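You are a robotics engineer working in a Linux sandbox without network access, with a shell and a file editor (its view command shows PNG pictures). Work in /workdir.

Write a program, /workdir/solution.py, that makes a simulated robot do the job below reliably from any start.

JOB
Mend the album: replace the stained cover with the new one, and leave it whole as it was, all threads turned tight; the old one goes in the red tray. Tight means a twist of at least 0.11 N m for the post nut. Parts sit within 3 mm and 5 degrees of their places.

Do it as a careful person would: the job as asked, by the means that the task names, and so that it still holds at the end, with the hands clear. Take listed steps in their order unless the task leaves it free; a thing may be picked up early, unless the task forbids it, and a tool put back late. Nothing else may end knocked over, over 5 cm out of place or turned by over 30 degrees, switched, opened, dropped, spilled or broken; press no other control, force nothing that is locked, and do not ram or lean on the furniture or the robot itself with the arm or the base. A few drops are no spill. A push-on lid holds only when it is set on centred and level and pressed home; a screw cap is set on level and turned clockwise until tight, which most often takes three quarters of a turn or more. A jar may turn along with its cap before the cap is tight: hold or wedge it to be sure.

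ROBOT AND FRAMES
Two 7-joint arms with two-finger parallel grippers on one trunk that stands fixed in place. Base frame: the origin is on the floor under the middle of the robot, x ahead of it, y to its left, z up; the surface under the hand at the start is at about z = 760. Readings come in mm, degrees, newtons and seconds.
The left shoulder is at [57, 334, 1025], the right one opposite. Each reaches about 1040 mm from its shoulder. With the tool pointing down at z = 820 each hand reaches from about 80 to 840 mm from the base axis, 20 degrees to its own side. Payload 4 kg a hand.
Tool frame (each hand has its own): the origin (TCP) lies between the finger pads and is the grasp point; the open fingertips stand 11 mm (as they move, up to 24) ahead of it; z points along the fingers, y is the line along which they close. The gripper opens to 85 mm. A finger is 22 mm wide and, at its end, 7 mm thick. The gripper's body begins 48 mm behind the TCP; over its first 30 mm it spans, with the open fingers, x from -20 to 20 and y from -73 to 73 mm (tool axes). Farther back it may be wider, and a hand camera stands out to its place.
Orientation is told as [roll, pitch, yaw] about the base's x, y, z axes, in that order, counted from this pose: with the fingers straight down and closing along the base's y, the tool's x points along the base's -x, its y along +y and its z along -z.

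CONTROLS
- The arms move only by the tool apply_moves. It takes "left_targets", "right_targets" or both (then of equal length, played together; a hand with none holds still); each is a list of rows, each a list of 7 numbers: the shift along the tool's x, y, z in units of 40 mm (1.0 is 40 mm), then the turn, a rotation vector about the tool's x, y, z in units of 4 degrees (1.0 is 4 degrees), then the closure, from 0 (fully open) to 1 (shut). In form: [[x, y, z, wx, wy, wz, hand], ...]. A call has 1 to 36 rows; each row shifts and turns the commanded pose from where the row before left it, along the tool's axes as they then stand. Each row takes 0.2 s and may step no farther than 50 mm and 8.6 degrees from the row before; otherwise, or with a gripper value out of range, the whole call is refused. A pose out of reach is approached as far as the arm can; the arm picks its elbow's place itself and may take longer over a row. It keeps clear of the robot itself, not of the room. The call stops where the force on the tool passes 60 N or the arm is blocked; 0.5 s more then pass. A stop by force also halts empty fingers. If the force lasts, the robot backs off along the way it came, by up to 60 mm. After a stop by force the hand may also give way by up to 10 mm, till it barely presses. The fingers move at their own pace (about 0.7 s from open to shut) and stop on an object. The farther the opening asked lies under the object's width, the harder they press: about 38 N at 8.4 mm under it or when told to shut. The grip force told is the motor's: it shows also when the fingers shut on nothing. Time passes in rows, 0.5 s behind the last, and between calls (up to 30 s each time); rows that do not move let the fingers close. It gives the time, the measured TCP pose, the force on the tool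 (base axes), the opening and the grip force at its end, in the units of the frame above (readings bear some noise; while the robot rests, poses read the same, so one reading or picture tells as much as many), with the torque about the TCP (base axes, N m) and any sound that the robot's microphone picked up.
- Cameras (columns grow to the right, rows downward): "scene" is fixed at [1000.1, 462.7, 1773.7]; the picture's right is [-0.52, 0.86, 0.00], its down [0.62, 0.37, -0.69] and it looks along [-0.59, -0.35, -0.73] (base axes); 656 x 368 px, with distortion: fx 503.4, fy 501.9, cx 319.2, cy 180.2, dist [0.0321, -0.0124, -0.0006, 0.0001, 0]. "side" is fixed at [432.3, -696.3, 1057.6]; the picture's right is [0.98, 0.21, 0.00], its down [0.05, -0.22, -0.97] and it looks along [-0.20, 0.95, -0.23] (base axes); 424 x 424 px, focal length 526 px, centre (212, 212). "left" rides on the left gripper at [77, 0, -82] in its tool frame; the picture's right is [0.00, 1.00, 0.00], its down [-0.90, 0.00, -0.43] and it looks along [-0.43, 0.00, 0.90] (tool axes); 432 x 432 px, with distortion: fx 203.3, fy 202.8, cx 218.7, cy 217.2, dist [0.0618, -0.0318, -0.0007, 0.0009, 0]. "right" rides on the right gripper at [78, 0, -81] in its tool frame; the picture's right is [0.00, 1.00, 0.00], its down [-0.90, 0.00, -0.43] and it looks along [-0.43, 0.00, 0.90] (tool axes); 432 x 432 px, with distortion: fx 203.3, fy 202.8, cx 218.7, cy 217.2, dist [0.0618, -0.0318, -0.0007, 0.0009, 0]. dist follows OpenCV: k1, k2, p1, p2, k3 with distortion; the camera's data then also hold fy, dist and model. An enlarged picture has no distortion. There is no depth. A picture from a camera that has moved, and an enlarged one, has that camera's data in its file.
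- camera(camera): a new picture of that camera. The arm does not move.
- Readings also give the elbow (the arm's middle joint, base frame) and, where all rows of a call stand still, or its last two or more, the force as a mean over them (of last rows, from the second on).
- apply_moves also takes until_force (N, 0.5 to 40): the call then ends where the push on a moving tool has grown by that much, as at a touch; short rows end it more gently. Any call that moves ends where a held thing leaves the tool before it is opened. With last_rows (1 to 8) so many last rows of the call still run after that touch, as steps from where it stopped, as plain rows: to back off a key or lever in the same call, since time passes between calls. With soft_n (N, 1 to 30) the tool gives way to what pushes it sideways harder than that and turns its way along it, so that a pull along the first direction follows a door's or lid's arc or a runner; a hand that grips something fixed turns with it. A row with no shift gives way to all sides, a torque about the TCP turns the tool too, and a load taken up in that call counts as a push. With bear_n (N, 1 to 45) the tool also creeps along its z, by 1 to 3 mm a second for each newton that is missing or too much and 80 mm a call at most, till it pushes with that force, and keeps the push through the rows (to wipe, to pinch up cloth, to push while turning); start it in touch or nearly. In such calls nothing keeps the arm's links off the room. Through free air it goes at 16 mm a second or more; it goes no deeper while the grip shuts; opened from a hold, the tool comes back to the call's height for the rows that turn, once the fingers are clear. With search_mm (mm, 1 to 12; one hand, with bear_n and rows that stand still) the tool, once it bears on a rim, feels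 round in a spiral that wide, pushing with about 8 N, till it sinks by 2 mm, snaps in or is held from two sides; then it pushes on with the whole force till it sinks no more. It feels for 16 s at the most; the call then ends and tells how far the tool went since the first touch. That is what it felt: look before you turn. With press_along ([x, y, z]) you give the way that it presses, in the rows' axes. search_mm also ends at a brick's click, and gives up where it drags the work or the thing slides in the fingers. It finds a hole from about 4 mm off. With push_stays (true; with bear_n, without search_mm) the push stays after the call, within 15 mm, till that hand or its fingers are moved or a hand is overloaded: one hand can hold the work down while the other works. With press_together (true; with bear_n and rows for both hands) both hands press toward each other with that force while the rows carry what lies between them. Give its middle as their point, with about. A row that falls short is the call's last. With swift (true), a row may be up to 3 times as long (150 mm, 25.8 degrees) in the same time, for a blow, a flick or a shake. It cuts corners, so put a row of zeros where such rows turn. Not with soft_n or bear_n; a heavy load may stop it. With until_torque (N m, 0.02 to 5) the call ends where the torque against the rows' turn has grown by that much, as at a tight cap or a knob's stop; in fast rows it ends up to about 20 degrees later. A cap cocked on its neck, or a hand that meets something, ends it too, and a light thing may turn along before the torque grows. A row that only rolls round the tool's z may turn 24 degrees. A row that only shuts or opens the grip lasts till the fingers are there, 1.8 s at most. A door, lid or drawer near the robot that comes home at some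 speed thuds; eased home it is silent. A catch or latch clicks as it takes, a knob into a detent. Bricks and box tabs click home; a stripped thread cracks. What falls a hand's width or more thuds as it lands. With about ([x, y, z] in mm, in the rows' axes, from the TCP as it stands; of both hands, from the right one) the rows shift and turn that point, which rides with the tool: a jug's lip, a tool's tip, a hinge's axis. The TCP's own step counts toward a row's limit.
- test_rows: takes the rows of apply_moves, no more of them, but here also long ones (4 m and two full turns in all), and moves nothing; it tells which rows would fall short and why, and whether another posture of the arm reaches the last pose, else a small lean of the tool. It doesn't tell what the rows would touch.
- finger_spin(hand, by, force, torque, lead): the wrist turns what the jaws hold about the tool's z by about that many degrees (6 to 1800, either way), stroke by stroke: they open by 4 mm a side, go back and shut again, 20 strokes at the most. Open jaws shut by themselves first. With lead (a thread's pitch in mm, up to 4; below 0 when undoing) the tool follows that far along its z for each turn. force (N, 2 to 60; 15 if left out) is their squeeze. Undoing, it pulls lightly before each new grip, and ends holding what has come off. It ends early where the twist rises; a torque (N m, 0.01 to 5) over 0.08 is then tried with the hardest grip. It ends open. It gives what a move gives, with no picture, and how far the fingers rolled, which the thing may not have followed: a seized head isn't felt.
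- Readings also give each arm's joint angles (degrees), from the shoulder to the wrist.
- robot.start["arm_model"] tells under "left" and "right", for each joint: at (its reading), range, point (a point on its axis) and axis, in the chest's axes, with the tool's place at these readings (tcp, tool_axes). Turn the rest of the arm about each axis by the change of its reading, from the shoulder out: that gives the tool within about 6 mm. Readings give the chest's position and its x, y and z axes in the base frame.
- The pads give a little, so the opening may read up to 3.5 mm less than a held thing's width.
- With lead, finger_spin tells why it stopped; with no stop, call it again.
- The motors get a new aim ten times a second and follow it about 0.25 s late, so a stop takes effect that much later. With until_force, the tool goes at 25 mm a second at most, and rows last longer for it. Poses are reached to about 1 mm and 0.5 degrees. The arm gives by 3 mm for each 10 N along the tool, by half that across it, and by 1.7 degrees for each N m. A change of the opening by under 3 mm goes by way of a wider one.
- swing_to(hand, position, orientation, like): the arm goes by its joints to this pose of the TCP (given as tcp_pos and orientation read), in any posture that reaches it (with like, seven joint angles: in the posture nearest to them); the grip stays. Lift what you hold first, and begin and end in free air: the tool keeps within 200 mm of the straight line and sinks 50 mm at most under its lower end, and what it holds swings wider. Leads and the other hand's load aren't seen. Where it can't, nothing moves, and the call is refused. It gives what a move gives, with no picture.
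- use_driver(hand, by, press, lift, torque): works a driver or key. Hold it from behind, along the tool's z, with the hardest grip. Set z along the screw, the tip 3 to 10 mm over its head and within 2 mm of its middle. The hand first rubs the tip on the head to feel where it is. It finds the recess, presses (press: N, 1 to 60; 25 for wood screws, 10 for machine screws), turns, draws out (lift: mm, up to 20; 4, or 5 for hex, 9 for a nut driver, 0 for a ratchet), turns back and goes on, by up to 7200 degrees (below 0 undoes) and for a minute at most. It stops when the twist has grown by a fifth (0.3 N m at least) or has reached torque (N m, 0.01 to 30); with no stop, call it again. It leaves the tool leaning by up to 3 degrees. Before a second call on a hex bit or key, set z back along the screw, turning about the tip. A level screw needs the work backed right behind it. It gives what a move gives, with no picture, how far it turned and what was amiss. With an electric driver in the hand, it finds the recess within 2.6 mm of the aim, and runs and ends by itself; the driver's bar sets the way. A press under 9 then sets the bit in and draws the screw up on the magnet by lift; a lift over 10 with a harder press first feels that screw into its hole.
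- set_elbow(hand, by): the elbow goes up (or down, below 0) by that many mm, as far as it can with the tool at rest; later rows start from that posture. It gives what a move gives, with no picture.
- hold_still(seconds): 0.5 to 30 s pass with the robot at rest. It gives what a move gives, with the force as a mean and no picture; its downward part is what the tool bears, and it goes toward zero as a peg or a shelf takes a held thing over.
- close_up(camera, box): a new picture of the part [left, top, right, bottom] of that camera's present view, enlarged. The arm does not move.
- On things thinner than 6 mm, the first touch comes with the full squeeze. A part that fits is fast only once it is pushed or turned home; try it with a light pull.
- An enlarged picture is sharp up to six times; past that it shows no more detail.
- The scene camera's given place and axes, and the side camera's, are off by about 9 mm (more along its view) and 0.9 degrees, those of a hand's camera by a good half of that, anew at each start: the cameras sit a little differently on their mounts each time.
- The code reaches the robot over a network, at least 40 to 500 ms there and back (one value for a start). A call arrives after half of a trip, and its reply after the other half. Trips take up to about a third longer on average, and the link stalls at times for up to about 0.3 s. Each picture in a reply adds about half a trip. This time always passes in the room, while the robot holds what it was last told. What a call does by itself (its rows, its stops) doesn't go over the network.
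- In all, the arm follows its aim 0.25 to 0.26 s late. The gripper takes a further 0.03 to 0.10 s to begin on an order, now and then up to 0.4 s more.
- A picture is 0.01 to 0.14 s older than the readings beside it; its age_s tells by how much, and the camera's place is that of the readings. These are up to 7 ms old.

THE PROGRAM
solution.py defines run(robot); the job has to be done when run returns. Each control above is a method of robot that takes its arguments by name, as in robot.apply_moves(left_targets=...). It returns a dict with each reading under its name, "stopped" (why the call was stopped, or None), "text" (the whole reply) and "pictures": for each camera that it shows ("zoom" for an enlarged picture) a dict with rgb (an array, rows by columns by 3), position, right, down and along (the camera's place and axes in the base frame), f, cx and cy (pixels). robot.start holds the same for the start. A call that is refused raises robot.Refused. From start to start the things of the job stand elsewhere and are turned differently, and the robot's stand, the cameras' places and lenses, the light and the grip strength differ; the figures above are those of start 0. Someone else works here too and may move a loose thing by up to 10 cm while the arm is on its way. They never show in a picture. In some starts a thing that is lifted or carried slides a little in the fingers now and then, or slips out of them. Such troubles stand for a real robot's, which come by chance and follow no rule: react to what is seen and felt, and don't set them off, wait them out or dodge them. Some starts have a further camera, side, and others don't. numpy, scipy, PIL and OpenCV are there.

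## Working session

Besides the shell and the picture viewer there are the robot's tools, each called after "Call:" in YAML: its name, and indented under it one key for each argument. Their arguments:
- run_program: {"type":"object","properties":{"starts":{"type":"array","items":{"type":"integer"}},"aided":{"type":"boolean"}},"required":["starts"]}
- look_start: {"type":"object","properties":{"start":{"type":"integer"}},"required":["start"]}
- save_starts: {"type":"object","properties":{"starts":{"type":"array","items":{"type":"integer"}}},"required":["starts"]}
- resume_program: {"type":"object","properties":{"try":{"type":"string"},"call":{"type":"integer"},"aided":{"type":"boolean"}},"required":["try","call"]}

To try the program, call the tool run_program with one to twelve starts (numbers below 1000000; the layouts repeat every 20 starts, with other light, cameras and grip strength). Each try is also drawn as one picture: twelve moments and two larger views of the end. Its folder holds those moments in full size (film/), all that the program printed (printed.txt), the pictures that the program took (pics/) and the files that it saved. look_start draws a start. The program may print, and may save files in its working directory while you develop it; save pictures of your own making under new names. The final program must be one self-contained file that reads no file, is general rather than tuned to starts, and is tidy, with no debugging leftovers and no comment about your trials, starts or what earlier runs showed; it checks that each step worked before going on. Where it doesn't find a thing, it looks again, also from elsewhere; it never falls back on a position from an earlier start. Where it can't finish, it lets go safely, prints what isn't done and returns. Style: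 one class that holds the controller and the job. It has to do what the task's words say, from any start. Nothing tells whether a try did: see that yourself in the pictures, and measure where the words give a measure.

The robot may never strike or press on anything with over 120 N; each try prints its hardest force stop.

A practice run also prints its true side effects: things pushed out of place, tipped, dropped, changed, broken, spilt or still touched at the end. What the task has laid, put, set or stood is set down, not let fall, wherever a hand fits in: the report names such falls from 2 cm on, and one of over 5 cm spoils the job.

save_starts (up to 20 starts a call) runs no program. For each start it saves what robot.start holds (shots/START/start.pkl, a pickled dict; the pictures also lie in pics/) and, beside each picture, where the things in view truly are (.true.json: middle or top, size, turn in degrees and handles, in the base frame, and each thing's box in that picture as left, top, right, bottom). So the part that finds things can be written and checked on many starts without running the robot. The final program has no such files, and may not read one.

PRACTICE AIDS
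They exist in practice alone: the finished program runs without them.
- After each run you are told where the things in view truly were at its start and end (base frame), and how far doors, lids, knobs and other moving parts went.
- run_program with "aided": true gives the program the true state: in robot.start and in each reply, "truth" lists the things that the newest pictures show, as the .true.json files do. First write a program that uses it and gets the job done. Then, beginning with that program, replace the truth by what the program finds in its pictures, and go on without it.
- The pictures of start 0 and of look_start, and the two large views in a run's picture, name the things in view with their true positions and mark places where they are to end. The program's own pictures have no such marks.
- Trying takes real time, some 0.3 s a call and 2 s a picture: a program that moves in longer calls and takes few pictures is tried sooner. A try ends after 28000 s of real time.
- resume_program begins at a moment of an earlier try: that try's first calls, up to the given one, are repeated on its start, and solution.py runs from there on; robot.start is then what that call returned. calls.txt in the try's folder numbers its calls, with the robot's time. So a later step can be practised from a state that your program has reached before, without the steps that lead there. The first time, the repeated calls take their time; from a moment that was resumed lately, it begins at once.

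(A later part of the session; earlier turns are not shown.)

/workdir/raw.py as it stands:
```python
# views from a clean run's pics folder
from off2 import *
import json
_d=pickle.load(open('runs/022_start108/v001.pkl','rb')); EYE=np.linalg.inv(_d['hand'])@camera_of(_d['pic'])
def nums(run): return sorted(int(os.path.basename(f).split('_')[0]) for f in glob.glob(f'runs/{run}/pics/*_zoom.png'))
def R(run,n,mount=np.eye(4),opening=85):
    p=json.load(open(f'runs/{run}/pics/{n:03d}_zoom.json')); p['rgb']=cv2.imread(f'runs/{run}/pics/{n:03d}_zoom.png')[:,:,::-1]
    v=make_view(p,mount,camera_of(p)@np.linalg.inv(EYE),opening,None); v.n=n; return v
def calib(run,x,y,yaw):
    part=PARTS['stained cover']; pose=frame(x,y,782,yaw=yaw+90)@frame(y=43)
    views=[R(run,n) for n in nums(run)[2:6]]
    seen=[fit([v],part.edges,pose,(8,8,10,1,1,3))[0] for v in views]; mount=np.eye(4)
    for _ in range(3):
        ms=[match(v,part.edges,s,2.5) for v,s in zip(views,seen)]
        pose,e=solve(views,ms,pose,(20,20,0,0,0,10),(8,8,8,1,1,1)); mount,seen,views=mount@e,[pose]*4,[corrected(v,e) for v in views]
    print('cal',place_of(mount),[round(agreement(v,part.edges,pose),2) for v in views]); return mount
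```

```bash
cd /workdir && tail -5 /tmp/bash_jobs.1000/d1e3d237704b/stdout; tail -5 /tmp/bash_jobs.1000/d1e3d237704b/stderr; ls -la b21.pkl; cat t21.py; wc -l vis.py job.py
```

```text
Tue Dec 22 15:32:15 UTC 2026
155
1334.9430973529816
-rw-r--r-- 1 agent agent 368619 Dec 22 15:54 b21.pkl
import os; os.environ['OMP_NUM_THREADS']=os.environ['OPENBLAS_NUM_THREADS']='1'
from raw import *
import re,multiprocessing as mp
cv2.setNumThreads(1)
def sets():
    out=[]
    for f in sorted(glob.glob('runs/03[145]_*/log.txt')):
        seen={}
        for l in open(f):
            if m:=re.search(r"fit v\[(\d+), \d+, \d+, \d+\] strip .*tilt (\d+)",l): seen[int(m[1])]=int(m[2])
        cnt={}
        for n,t in seen.items():
            cnt[t]=cnt.get(t,0)+1
            if cnt[t]<=(1 if t in(0,180) else 2 if t<15 or t>165 else 8): out.append((f.split('/')[1],n,t))
    return out
def work(a):
    run,n,tilt=a; W=[V(run,k) for k in range(n,n+4)]; v=W[0]; P=v.poses; part=PARTS['strip']
    c=to_base(v.hand,[EYE[0,3]+0.2*(v.hand[2,3]+EYE[2,3]-770),60,0]); H=v.table+np.arange(0,48,6)
    T=np.array([t for w in W for t in w.truth if t['name']=='spine strip' and 'centre' in t][0]['centre'])
    cands=[(part,s) for s in rough_poses(W,part,c,110,H)[:3]]+[(STRIP_ON_EDGE,s) for s in rough_poses(W,STRIP_ON_EDGE,c,110,H)[:2]]
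    res=[]
    for use in (0,1):
        for w in W: w.screens=[(p,b) for k,p in P.items() if k!='strip' for b in PARTS[k].boxes] if use else []
        r=[]
        for mdl,s in cands:
            p,q=fit_postures(W,mdl,s,v.table); ends=mdl.edges[abs(mdl.edges[:,0])>61]
            e=np.mean(sorted(agreement(w,ends,p) for w in W)[-2:]); full=p if mdl is part else p@ON_EDGE
            r.append(dict(edge=mdl is not part,q=q,ends=e,err=np.linalg.norm(to_base(full,[0,0,3])-T),lean=lean(full),low=to_base(full,corners_of(part))[:,2].min()-v.table,pose=full))
        res.append(r)
    return a,np.linalg.norm(c[:2]-T[:2]),res
if __name__=='__main__':
    S=sets(); print(len(S),flush=True); t=time.time()
    with mp.Pool() as pool: R_=pool.map(work,S,1)
    pickle.dump(R_,open('b21.pkl','wb')); print(time.time()-t)
  481 vis.py
  936 job.py
 1417 total
```

```bash
cd /workdir && cat vis.py
```

```text
"""Mend a post-bound album: swap its stained cover for the new one.

The left hand does the work and finds everything with its own camera. A pose is a 4 x 4 frame,
a place is [x, y, z, roll, pitch, yaw], all in mm and degrees. A part's frame has its origin on
the part's underside, midway between the post holes, x along the spine and z up. The hand's
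frame is the tool's, turned so that z points up the wrist and x away from the camera.
"""
import contextlib
import itertools
from types import SimpleNamespace

import cv2
import numpy as np
from scipy.optimize import least_squares
from scipy.spatial.transform import Rotation

X, Y, Z, ROLL, PITCH, YAW = range(6)
# Edges are those of a block, under an overhang, of a hole, of a round side, printed, or of a red area.
STEP, UNDER, RIM, FLANK, LINE, HUE = range(6)

FLIP = np.diag([-1.0, 1.0, -1.0])   # between the tool's axes and the hand's
TIP = 24.0                          # the fingertips below the TCP
POST_X = 42.0                       # the posts, from the middle of the spine
PAGES_TOP, BAR_TOP, STRIP_TOP, THREAD_TOP, POST_TOP = 22.0, 33.0, 39.0, 45.0, 48.0
TRAY_FLOOR = 4.0


def frame(x=0.0, y=0.0, z=0.0, roll=0.0, pitch=0.0, yaw=0.0):
    pose = np.eye(4)
    pose[:3, :3] = Rotation.from_euler("xyz", [roll, pitch, yaw], degrees=True).as_matrix()
    pose[:3, 3] = x, y, z
    return pose


def place_of(pose, yaw_near=0.0):
    """The place of a pose, its yaw within half a turn of the given one."""
    pitch = np.degrees(np.arcsin(np.clip(-pose[2, 0], -1, 1)))
    roll, yaw = np.degrees(np.arctan2([pose[2, 1], pose[1, 0]], [pose[2, 2], pose[0, 0]]))
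    return np.array([*pose[:3, 3], roll, pitch, yaw_near + wrap(yaw - yaw_near)])


def to_base(pose, points):
    return np.asarray(points, float) @ pose[:3, :3].T + pose[:3, 3]


def to_local(pose, points):
    return (np.asarray(points, float) - pose[:3, 3]) @ pose[:3, :3]


def moved(pose, x=0.0, y=0.0, z=0.0):
    """A pose shifted along the base's axes."""
    return frame(x, y, z) @ pose


def facing(pose, yaw):
    """The level pose at the same point with this yaw."""
    return frame(*pose[:3, 3], yaw=yaw)


def heading(pose):
    return place_of(pose)[YAW]


def lean(pose):
    return np.degrees(np.arccos(np.clip(pose[2, 2], -1, 1)))


def wrap(angle, period=360.0):
    return (angle + period / 2) % period - period / 2


def apart(a, b):
    """The distance of two poses, seen from above."""
    return np.linalg.norm(a[:2, 3] - b[:2, 3])


def ramp(value, low, high):
    return np.clip((value - low) / (high - low), 0, 1)


def grid(*axes):
    return np.array(list(itertools.product(*axes)), float)


def path(corners, z, kind=STEP):
    """Edge samples as rows of point, tangent, the side (up or down) of their face, and kind."""
    samples = []
    for a, b in zip(corners, corners[1:]):
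        length = np.hypot(*np.subtract(b, a))
        tangent = np.subtract(b, a) / length
        samples += [[*(a + tangent * s), z, *tangent, 0, 1, kind]
                    for s in np.linspace(2.5, length - 2.5, max(5, int(length / 4)))]
    return np.array(samples)


def rectangle(x0, x1, y0, y1, z, kind=STEP):
    return path([(x0, y0), (x1, y0), (x1, y1), (x0, y1), (x0, y0)], z, kind)


def ring(x, radius, z, count=16, side=1, kind=RIM):
    turns = np.arange(count) * 2 * np.pi / count
    return np.array([[x + radius * c, radius * s, z, -s, c, 0, side, kind]
                     for c, s in zip(np.cos(turns), np.sin(turns))])


def flanks(x, radius, z0, z1):
    """The two outlines of an upright cylinder; in place of a side they carry their radius."""
    return np.array([[x, 0, z, 0, 0, 1, r, FLANK] for z in np.linspace(z0, z1, 8) for r in (-radius, radius)])


def post(x, foot):
    """A post that shows from the height foot upward."""
    return np.vstack([flanks(x, 3, foot + 2, POST_TOP - 2.5), ring(x, 3, POST_TOP - 2), ring(x, 2, POST_TOP)])


def holes(radius, z):
    return np.vstack([ring(-POST_X, radius, z), ring(POST_X, radius, z)])


def postures(*turns):
    return [frame()] + [frame(0, 0, 0, *turn) for turn in turns]


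# A part is known by its edges, and by patches (colour, weight, x0, x1, y0, y1) at the height face
# whose weighted mean colours sum to more than likeness. It may have come to rest in any of its
# postures. Its boxes are what the hand must miss. Each axis may be off from the last sight of it by
# its doubt, or in the fingers by its play. The fingers close on its width with the TCP hold above
# its underside, at one of the offsets along x and one of the turns.
ALONG_SPINE = (0, 15, -15, 30, -30, 45, -45)
COVER_EDGES = np.vstack([rectangle(-64.4, 64.4, -87.3, -23.2, 3, LINE),
                         path([(-75, -12), (-75, -97.6), (75, -97.6), (75, -12)], 2.7),
                         path([(75, -12), (75, 12), (-75, 12), (-75, -12)], 10.4)])
COVER_PATCHES = [("blue", 0.6, -72, 72, -96, -14), ("blue", -0.6, -84, 84, -107, 14),
                 ("red", 0.15, -73, 73, -11, 11), ("blue", -0.3, -73, 73, -10, 12)]
COVER = dict(boxes=[(-75, 75, -98, 12, 0, 3), (-75, 75, -12, 12, 0, 11)], face=5, period=360,
             postures=postures((14, 0), (-14, 0), (0, 12), (0, -12)),
             doubt=(6, 6, 1, 0, 0, 4), play=(3, 1, 2, 2, 3, 1.5),
             width=24.8, hold=28.5, offsets=ALONG_SPINE, turns=(0,))
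NUT = SimpleNamespace(
    edges=np.vstack([ring(0, 10.73, 12.9, 48, 1, STEP), ring(0, 10.73, 2.9, 48, -1, STEP), flanks(0, 10.8, 4, 12),
                     ring(0, 3.35, 13, 36), ring(0, 3.35, 0, 36, -1), ring(0, 8.25, 0, 12, -1, UNDER)]),
    patches=[("brass", 0.5, -8, 8, -8, 8), ("brass", -0.5, -20, 20, -20, 20), ("wood", 0.8, -8, 8, -8, 8),
             ("wood", -0.8, -20, 20, -20, 20), ("busy", 1.2, -12, 12, -12, 12), ("busy", -1.2, -20, 20, -20, 20)],
    likeness=0.15, postures=postures((180, 0), *grid((0,), (90, 50, 130), range(0, 360, 30))),
    boxes=[(-11, 11, -11, 11, 0, 13)], face=10, period=0,
    doubt=(3, 3, 0, 0, 0, 0), play=(2, 0.7, 0, 0, 0, 0),
    width=21.2, hold=28.0, offsets=(0, 3, -3, 6, -6), turns=range(0, 360, 15))
PARTS = {
    "new cover": SimpleNamespace(
        edges=np.vstack([COVER_EDGES, holes(4.15, 11)]),
        patches=COVER_PATCHES + [("blue", 0.4, -45, 15, -80, -35)], likeness=0.45, **COVER),
    "stained cover": SimpleNamespace(
        edges=COVER_EDGES,
        patches=COVER_PATCHES + [("light", 0.2, -45, 15, -80, -35), ("blue", -0.7, -45, 15, -80, -35),
                                 ("blue", 0.3, 48, 72, -94, -16), ("blue", 0.2, -72, -60, -94, -16)],
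        likeness=0.38, **COVER),
    "album": SimpleNamespace(
        edges=np.vstack([rectangle(-71, 71, -94, 10.2, PAGES_TOP),
                         post(-POST_X, PAGES_TOP), post(POST_X, PAGES_TOP)]),
        patches=[("light", 2.0, -71, 71, -94, 10), ("light", -2.0, -84, 84, -107, 23),
                 ("brass", 0.5, -48, -36, -6, 6), ("brass", 0.5, 36, 48, -6, 6)], likeness=0.3,
        boxes=[(-75, 75, -98, 12, 0, PAGES_TOP)] + [(x - 3, x + 3, -3, 3, 0, POST_TOP) for x in (-POST_X, POST_X)],
        face=PAGES_TOP, period=360, postures=postures(), doubt=(7, 7, 0, 0, 0, 4)),
    "strip": SimpleNamespace(
        edges=np.vstack([rectangle(-62, 62, -9, 9, 5.2), holes(3.44, 5)]),
        patches=[("wood", 1.6, -61, 61, -8, 8), ("wood", -1.6, -72, 72, -18, 18)], likeness=0.25,
        boxes=[(-62, 62, -9, 9, 0, 6)], face=6, period=180,
        postures=postures((0, 14), (0, -14), (30, 0), (-30, 0)),
        doubt=(4, 4, 1, 0, 0, 3), play=(3, 1, 2, 0, 3, 1.5),
        width=18.0, hold=25.2, offsets=ALONG_SPINE, turns=(0,)),
    "near nut": NUT,
    "far nut": NUT,
    "tray": SimpleNamespace(
        edges=np.vstack([path([(-84, -75), (84, -75)], 20, HUE), path([(95, -64), (95, 64)], 20, HUE),
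                         path([(84, 75), (-84, 75)], 20, HUE), path([(-95, 64), (-95, -64)], 20, HUE)]),
        patches=[("red", 2.6, -96, 96, -76, 76), ("red", -1.1, -76, 76, -56, 56),
                 ("red", -1.0, -120, 120, -100, 100)], likeness=0.45,
        boxes=[(-95, 95, -75, 75, 0, TRAY_FLOOR), (-95, 95, -75, -71, 0, 22), (-95, 95, 71, 75, 0, 22),
               (-95, -91, -75, 75, 0, 22), (91, 95, -75, 75, 0, 22)],
        face=18, period=180, postures=postures(), doubt=(7, 7, 0, 0, 0, 3)),
    "cover rest": SimpleNamespace(
        boxes=[(-54, -44, -88, 2, 0, 12), (44, 54, -88, 2, 0, 12), (-54, 54, -49, -37, 0, 12)]),
}
# Standing on its long edge, the strip shows another face; ON_EDGE is its own frame in this model.
STRIP_ON_EDGE = SimpleNamespace(
    edges=rectangle(-62, 62, -3, 3, 17.5),
    patches=[("wood", 1, -61, 61, -2, 2), ("wood", -1, -61, 61, 5, 12), ("wood", -1, -61, 61, -12, -5)], likeness=0.3,
    boxes=[(-62, 62, -3, 3, 0, 18)], face=18, period=180, postures=postures((0, 10), (0, -10)),
    doubt=(3, 1, 2, 0, 0, 2))
ON_EDGE = frame(0, 3, 9, roll=90)
# Of a cover that is propped up steeply, only the bar and the foot of the board lie near the table.
COVER_FOOT = SimpleNamespace(
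    patches=[("blue", 0.8, -72, 72, -30, -12), ("blue", -0.6, -75, 75, -6, 12), ("red", 0.4, -73, 73, -8, 8),
             ("red", -0.4, -73, 73, 16, 30), ("blue", -0.2, -90, -80, -25, 0), ("blue", -0.2, 80, 90, -25, 0)],
    likeness=0.4, face=18, period=360)


def corners_of(part):
    return np.vstack([grid(box[0:2], box[2:4], box[4:6]) for box in part.boxes])


def middle_of(part):
    corners = corners_of(part)
    return (corners.min(0) + corners.max(0)) / 2


def fill(boxes, spacing):
    """Points that fill boxes."""
    return np.vstack([grid(*[np.linspace(low, high, 2 + int((high - low) / spacing))
                             for low, high in zip(box[::2], box[1::2])]) for box in boxes])


def camera_of(picture):
    camera = frame(*picture["position"])
    camera[:3, :3] = Rotation.from_matrix(np.transpose([picture[k] for k in ("right", "down", "along")])).as_matrix()
    return camera


def make_view(picture, mount, hand, opening, load):
    """A picture with its camera, the hand, and the load as its pose in the hand and its part."""
    return SimpleNamespace(rgb=picture["rgb"].astype(np.float32) / 255, camera=camera_of(picture) @ mount,
                           focal=picture["f"], centre=np.array([picture["cx"], picture["cy"]]) - 0.5,
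                           hand=hand, opening=opening, load=load, screens=[], filtered={})


def corrected(view, error):
    """The same view with its camera moved by an error of its mount."""
    return SimpleNamespace(**{**vars(view), "camera": view.camera @ error})


def project(view, points):
    local = to_local(view.camera, points)
    return view.focal * local[..., :2] / np.maximum(local[..., 2:], 1) + view.centre


def in_sight(view, points):
    """Which points lie in the picture and are hidden neither by the gripper nor by its load."""
    pixels = project(view, points)
    seen = ((pixels > 2) & (pixels < np.array(view.rgb.shape[1::-1]) - 3)).all(-1)
    eye = to_local(view.hand, view.camera[:3, 3])
    ray = to_local(view.hand, points) - eye
    for x, lowest, gap in ((-12, -TIP, view.opening / 2), (12, -TIP, view.opening / 2),
                           (-20, 12, view.opening / 2), (-20, 42, 0)):
        reach = (x - eye[X]) / np.maximum(ray[..., X], 1e-6)
        hit = eye + ray * reach[..., None]
        seen &= ~((reach < 1) & (hit[..., Z] > lowest - 1) & (abs(hit[..., Y]) > gap - 1.5))
    if view.load is not None:
        in_hand, part = view.load
        eye, ray = to_local(in_hand, eye), ray @ in_hand[:3, :3]
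        hit = eye + ray * ((part.face - eye[Z]) / np.minimum(ray[..., Z], -1e-6))[..., None]
        x0, x1, y0, y1 = np.add(part.boxes[0][:4], [-6, 6, -4, 4])
        seen &= ~((x0 < hit[..., X]) & (hit[..., X] < x1) & (y0 < hit[..., Y]) & (hit[..., Y] < y1))
    return seen


def screened(view, points):
    """Which points lie behind one of the view's screens, each a pose and a box, and inside none."""
    behind, inside = np.zeros((2, len(points)), bool)
    for pose, box in view.screens:
        starts, eye = to_local(pose, points), to_local(pose, view.camera[:3, 3])
        crossings = (np.reshape(box, (3, 1, 2)).T - starts) / (eye - starts + 1e-9)
        entry, leaving = crossings.min(0).max(1), crossings.max(0).min(1)
        behind |= (0 < entry) & (entry < leaving)
        inside |= (entry < 0) & (0 < leaving)
    return behind & ~inside


def colours_at(view, points):
    """How much (0 to 1) of each colour the picture shows at a sheet of points; nil where not seen."""
    rgb = cv2.remap(cv2.GaussianBlur(view.rgb, (0, 0), 0.7), project(view, points).astype(np.float32),
                    None, cv2.INTER_LINEAR)
    r, g, b = np.moveaxis(rgb, -1, 0)
    dark, bright = np.percentile(view.rgb[::4, ::4, 1], [35, 99])
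    dark = min(dark, 0.45 * bright)
    light = ramp((g - dark) / (bright - dark), 0.22, 0.42)
    red, warmth = ramp((r - g) / (r + g + 0.08), 0.15, 0.21), (r - b) / (r + b + 0.08)
    seen = in_sight(view, points)
    table_warmth = np.median(warmth[seen & (light == 0)]) if np.any(seen & (light == 0)) else 0
    colours = {"blue": ramp(-warmth, 0.06, 0.14), "red": red, "light": light,
               "brass": ramp((g - b) / (g + b + 0.2), 0.18, 0.3), "wood": light * ramp(warmth, 0.04, 0.1) * (1 - red),
               "busy": ramp(np.linalg.norm(np.gradient(rgb, axis=(0, 1)), axis=(0, 3)), 0.03, 0.1),
               "seen": 1.0, "bare": (abs(warmth - table_warmth) < 0.1) & (light < 0.8)}
    return {name: (share * seen).astype(np.float32) for name, share in colours.items()}


def sheet(x0, x1, y0, y1, z, grain):
    x, y = np.mgrid[x0:x1 + grain:grain, y0:y1 + grain:grain]
    return np.stack([x, y, np.full(x.shape, z)], -1)


def likeness(view, part, pose):
    return sum(weight * colours_at(view, to_base(pose, sheet(*area, part.face, 2.0)))[colour].mean()
               for colour, weight, *area in part.patches)


def colour_scores(views, part, points, grain):
    """For a part's face at each of a sheet of points: the best likeness of the colours, and its yaw."""
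    shown = [colours_at(view, points) for view in views]
    colours = {name: sum(each[name] for each in shown) for name in shown[0]}
    half = int(1.35 * np.abs([patch[2:] for patch in part.patches]).max() / grain)
    offsets = sheet(-half, half, -half, half, 0, 1) * grain
    yaws, scores = np.arange(-part.period / 2, part.period / 2 + 1, 5.0), []
    for yaw in yaws:
        u, v, _ = np.moveaxis(to_local(frame(yaw=yaw), offsets), -1, 0)
        kernels = {}
        for colour, weight, x0, x1, y0, y1 in part.patches:
            inside = ((x0 <= u) & (u <= x1) & (y0 <= v) & (v <= y1)).astype(np.float32)
            kernels[colour] = kernels.get(colour, 0) + inside * (weight / inside.sum())
        scores.append(sum(cv2.filter2D(colours[colour] / np.maximum(colours["seen"], 1), -1, kernel,
                                       borderType=cv2.BORDER_CONSTANT) for colour, kernel in kernels.items()))
    return np.max(scores, axis=0), yaws[np.argmax(scores, axis=0)]


def rough_poses(views, part, centre, reach, heights):
    """Level poses, within reach of a centre, where the colours are like the part's; the likeliest first."""
    size = np.abs([patch[2:] for patch in part.patches]).max()
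    grain, span = (1.5 if part is NUT else 3.0), reach + 1.35 * size
    x, y = centre[:2]
    points = np.array([sheet(x - span, x + span, y - span, y + span, z + part.face, grain) for z in heights])
    scores, yaws = np.stack([colour_scores(views, part, layer, grain) for layer in points], axis=1)
    scores[np.linalg.norm(points[..., :2] - (x, y), axis=-1) > reach] = -1
    found = []
    while scores.max() > part.likeness and len(found) < 6:
        top = np.unravel_index(scores.argmax(), scores.shape)
        found.append(frame(*points[top] - (0, 0, part.face), yaw=yaws[top]))
        scores[np.linalg.norm(points[..., :2] - points[top][:2], axis=-1) < 0.7 * size] = -1
    return found


def facing_edges(view, edges, pose):
    """The edge samples that face the camera, with the flanks moved out to the outline."""
    side, kind = edges[:, 6], edges[:, 7]
    to_eye = to_local(pose, view.camera[:3, 3]) - edges[:, :3]
    to_eye /= np.linalg.norm(to_eye, axis=1, keepdims=True)
    sideways = np.cross(edges[:, 3:6], to_eye)
    aslant = np.linalg.norm(sideways, axis=1) + 1e-9
    shifted = edges.copy()
    shifted[:, :3] += sideways * ((kind == FLANK) * side / aslant)[:, None]
    wall_shows = (sideways[:, Z] < -0.15) & ((kind == STEP) | (kind == UNDER) & (to_eye[:, Z] < 0.5))
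    return shifted[np.where(kind == FLANK, aslant > 0.25, (side * to_eye[:, Z] > 0.15) | wall_shows)]


def visible_edges(view, edges, pose):
    """The model's edges that this view shows: points in the part, normals in the picture, kinds."""
    edges = facing_edges(view, edges, pose)
    points = to_base(pose, edges[:, :3])
    edges = edges[in_sight(view, points) & ~screened(view, points)]
    along = (project(view, to_base(pose, edges[:, :3] + 0.1 * edges[:, 3:6]))
             - project(view, to_base(pose, edges[:, :3])))
    return edges[:, :3], along[:, ::-1] * [1, -1] / (np.linalg.norm(along, axis=1, keepdims=True) + 1e-9), edges[:, 7]


def edge_image(view, kind, blur):
    """For each pixel, the quadratic form that tells an edge's strength from its normal."""
    if (kind, blur) not in view.filtered:
        red, green = view.rgb[..., [0, 0]], view.rgb[..., [1, 1]]
        image = (red - green) / (red + green + 0.08) if kind == HUE else view.rgb
        gy, gx = np.gradient(cv2.GaussianBlur(image, (0, 0), blur) * blur, axis=(0, 1))
        if kind == LINE:
            (rxy, rxx), ryy = np.gradient(gx[..., 0] * blur), np.gradient(gy[..., 0] * blur, axis=0)
            view.filtered[kind, blur] = -2 * np.dstack([rxx, 2 * rxy, ryy])
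        else:
            view.filtered[kind, blur] = np.dstack([(gx * gx).sum(2), 2 * (gx * gy).sum(2), (gy * gy).sum(2)])
    return view.filtered[kind, blur]


def edge_strength(view, pixels, normals, kinds, blur):
    """How clearly (0 to 1) an edge with each sample's normal runs through each of its pixels."""
    kinds = np.where(kinds < LINE, STEP, kinds)
    form = np.c_[normals[:, 0] ** 2, normals.prod(1), normals[:, 1] ** 2][:, None]
    strength = np.zeros(pixels.shape[:2])
    for kind in np.unique(kinds):
        rows = kinds == kind
        values = cv2.remap(edge_image(view, kind, blur), pixels[rows].astype(np.float32), None, cv2.INTER_CUBIC)
        strength[rows] = np.maximum((values * form[rows]).sum(2), 0) ** (1 if kind == LINE else 0.5)
    return strength / (strength + 0.04)


def search(views, edges, pose, spreads):
    """The pose with the clearest edges, by ever narrower random samples about the best so far."""
    random = np.random.default_rng(0)
    best = random.normal(0, spreads, (40, 6))
    best -= best.mean(0)
    for _ in range(12):
        changes = random.multivariate_normal(best.mean(0), 1.2 * np.cov(best.T), 400)
        turns = Rotation.from_euler("xyz", changes[:, 3:], degrees=True).as_matrix()
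        score = -0.002 * np.sum((changes / np.maximum(spreads, 1e-3)) ** 2, axis=1)
        for view in views:
            points, normals, kind = visible_edges(view, edges, pose @ frame(*best.mean(0)))
            if len(points):
                pixels = project(view, to_base(pose, (turns @ points.T).transpose(2, 0, 1) + changes[:, :3]))
                blur = float(np.clip(round(np.median(pixels.std(1)) / 3), 1, 4))
                score += edge_strength(view, pixels, normals, kind, blur).mean(0) / len(views)
        best = changes[np.argsort(score)[-30:]]
    return pose @ frame(*best[-1])


def match(view, edges, pose, window):
    """For each visible edge sample, the strongest edge within window pixels across it."""
    points, normals, kind = visible_edges(view, edges, pose)
    if not len(points):
        return points, normals, normals, kind
    pixels = project(view, to_base(pose, points))
    offsets = np.arange(-window, window + 0.25, 0.5)
    strength = edge_strength(view, pixels[:, None] + offsets[:, None] * normals[:, None], normals, kind, 1.0)
    peak = (strength * (1 - 0.15 * (offsets / window) ** 2)).argmax(1)
    inner = np.clip(peak, 1, len(offsets) - 2)
    a, b, c = [strength[np.arange(len(inner)), inner + k] for k in (-1, 0, 1)]
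    shift = offsets[inner] + np.clip(0.25 * (a - c) / np.minimum(a - 2 * b + c, -1e-6), -0.5, 0.5)
    return points, normals, pixels + shift[:, None] * normals, b * ((peak == inner) & (b > 0.15))


def solve(views, matches, pose, spreads, camera_spreads):
    """Least squares for the pose and for an error that all the views' cameras share."""
    spreads = np.r_[spreads, camera_spreads].astype(float)
    free = np.flatnonzero(spreads)

    def unpack(values):
        change = np.zeros(12)
        change[free] = values
        return pose @ frame(*change[:6]), frame(*change[6:])

    def misses(values):
        tried, error = unpack(values)
        found = [0.3 * values / spreads[free]]
        for view, (points, normals, pixels, weight) in zip(views, matches):
            miss = project(corrected(view, error), to_base(tried, points)) - pixels
            found.append(np.sum(miss * normals, axis=1) * weight)
        return np.concatenate(found)

    start = np.zeros(len(free))
    if any(camera_spreads):
        start = least_squares(misses, start).x
    return unpack(least_squares(misses, start, loss="cauchy", f_scale=0.4, max_nfev=30).x)


def agreement(view, edges, pose):
    """The share of the visible edges that the picture bears out; nil when few are visible."""
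    points, _, pixels, weight = match(view, edges, pose, 3.0)
    if len(points) <= 0.3 * len(facing_edges(view, edges, pose)):
        return 0.0
    miss = np.linalg.norm(project(view, to_base(pose, points)) - pixels, axis=1)
    scale = view.focal / np.linalg.norm(pose[:3, 3] - view.camera[:3, 3])
    return float(np.mean((weight > 0.15) & (miss < max(1.0, 0.3 * scale))))


def fit(views, edges, pose, spreads):
    """The pose that fits the views, and how well in the best two. Spreads tell how far each axis may be off."""
    found, slack = [], np.multiply((0.5, 0.5, 0, 0, 0, 0), len(views) > 2)
    for start in (pose, search(views, edges, pose, spreads)):
        seen = views
        for window in (4.0, 3.0, 2.0):
            start, error = solve(seen, [match(view, edges, start, window) for view in seen], start, spreads, slack)
            seen = [corrected(view, error) for view in seen]
        found.append((start, np.mean(sorted(agreement(view, edges, start) for view in seen)[-2:])))
    return max(found, key=lambda result: result[1])


def fit_postures(views, part, spot, table):
    """The best fit of a part near a level pose, whichever way it has come to rest there."""
    middle, found = frame(*middle_of(part)), []
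    spreads = np.add(part.doubt, (1, 1, 4, 7, 7, 0) if len(part.postures) > 1 else 0)
    for posture in part.postures:
        start = spot @ middle @ posture @ np.linalg.inv(middle)
        pose, agreed = fit(views, part.edges, start, spreads)
        astray = lean(np.linalg.inv(start) @ pose) > 30 or to_base(pose, part.edges[:, :3])[:, Z].min() < table - 2
        found.append((pose, 0 if astray else agreed - (0.04 if found else 0)))
        pose, agreed = max(found, key=lambda result: result[1])
        if len(found) > 1 and agreed > 0.85:
            break
    if lean(pose) < 8 and np.ptp(to_base(pose, corners_of(part) * (1, 1, 0))[:, Z]) < 4.5:
        level, level_agreed = fit(views, part.edges, facing(pose, heading(pose)), part.doubt)
        if level_agreed > agreed - 0.05:
            return level, level_agreed
    return pose, agreed


def fit_propped(views, part, spot):
    """The best fit of a cover whose bar stands on the table near a level pose."""
    return max((fit(views, part.edges, spot @ frame(0, -5, 8, roll=roll), (4, 4, 3, 7, 3, 4))
                for roll in (-30, -42, -54)), key=lambda result: result[1])
```

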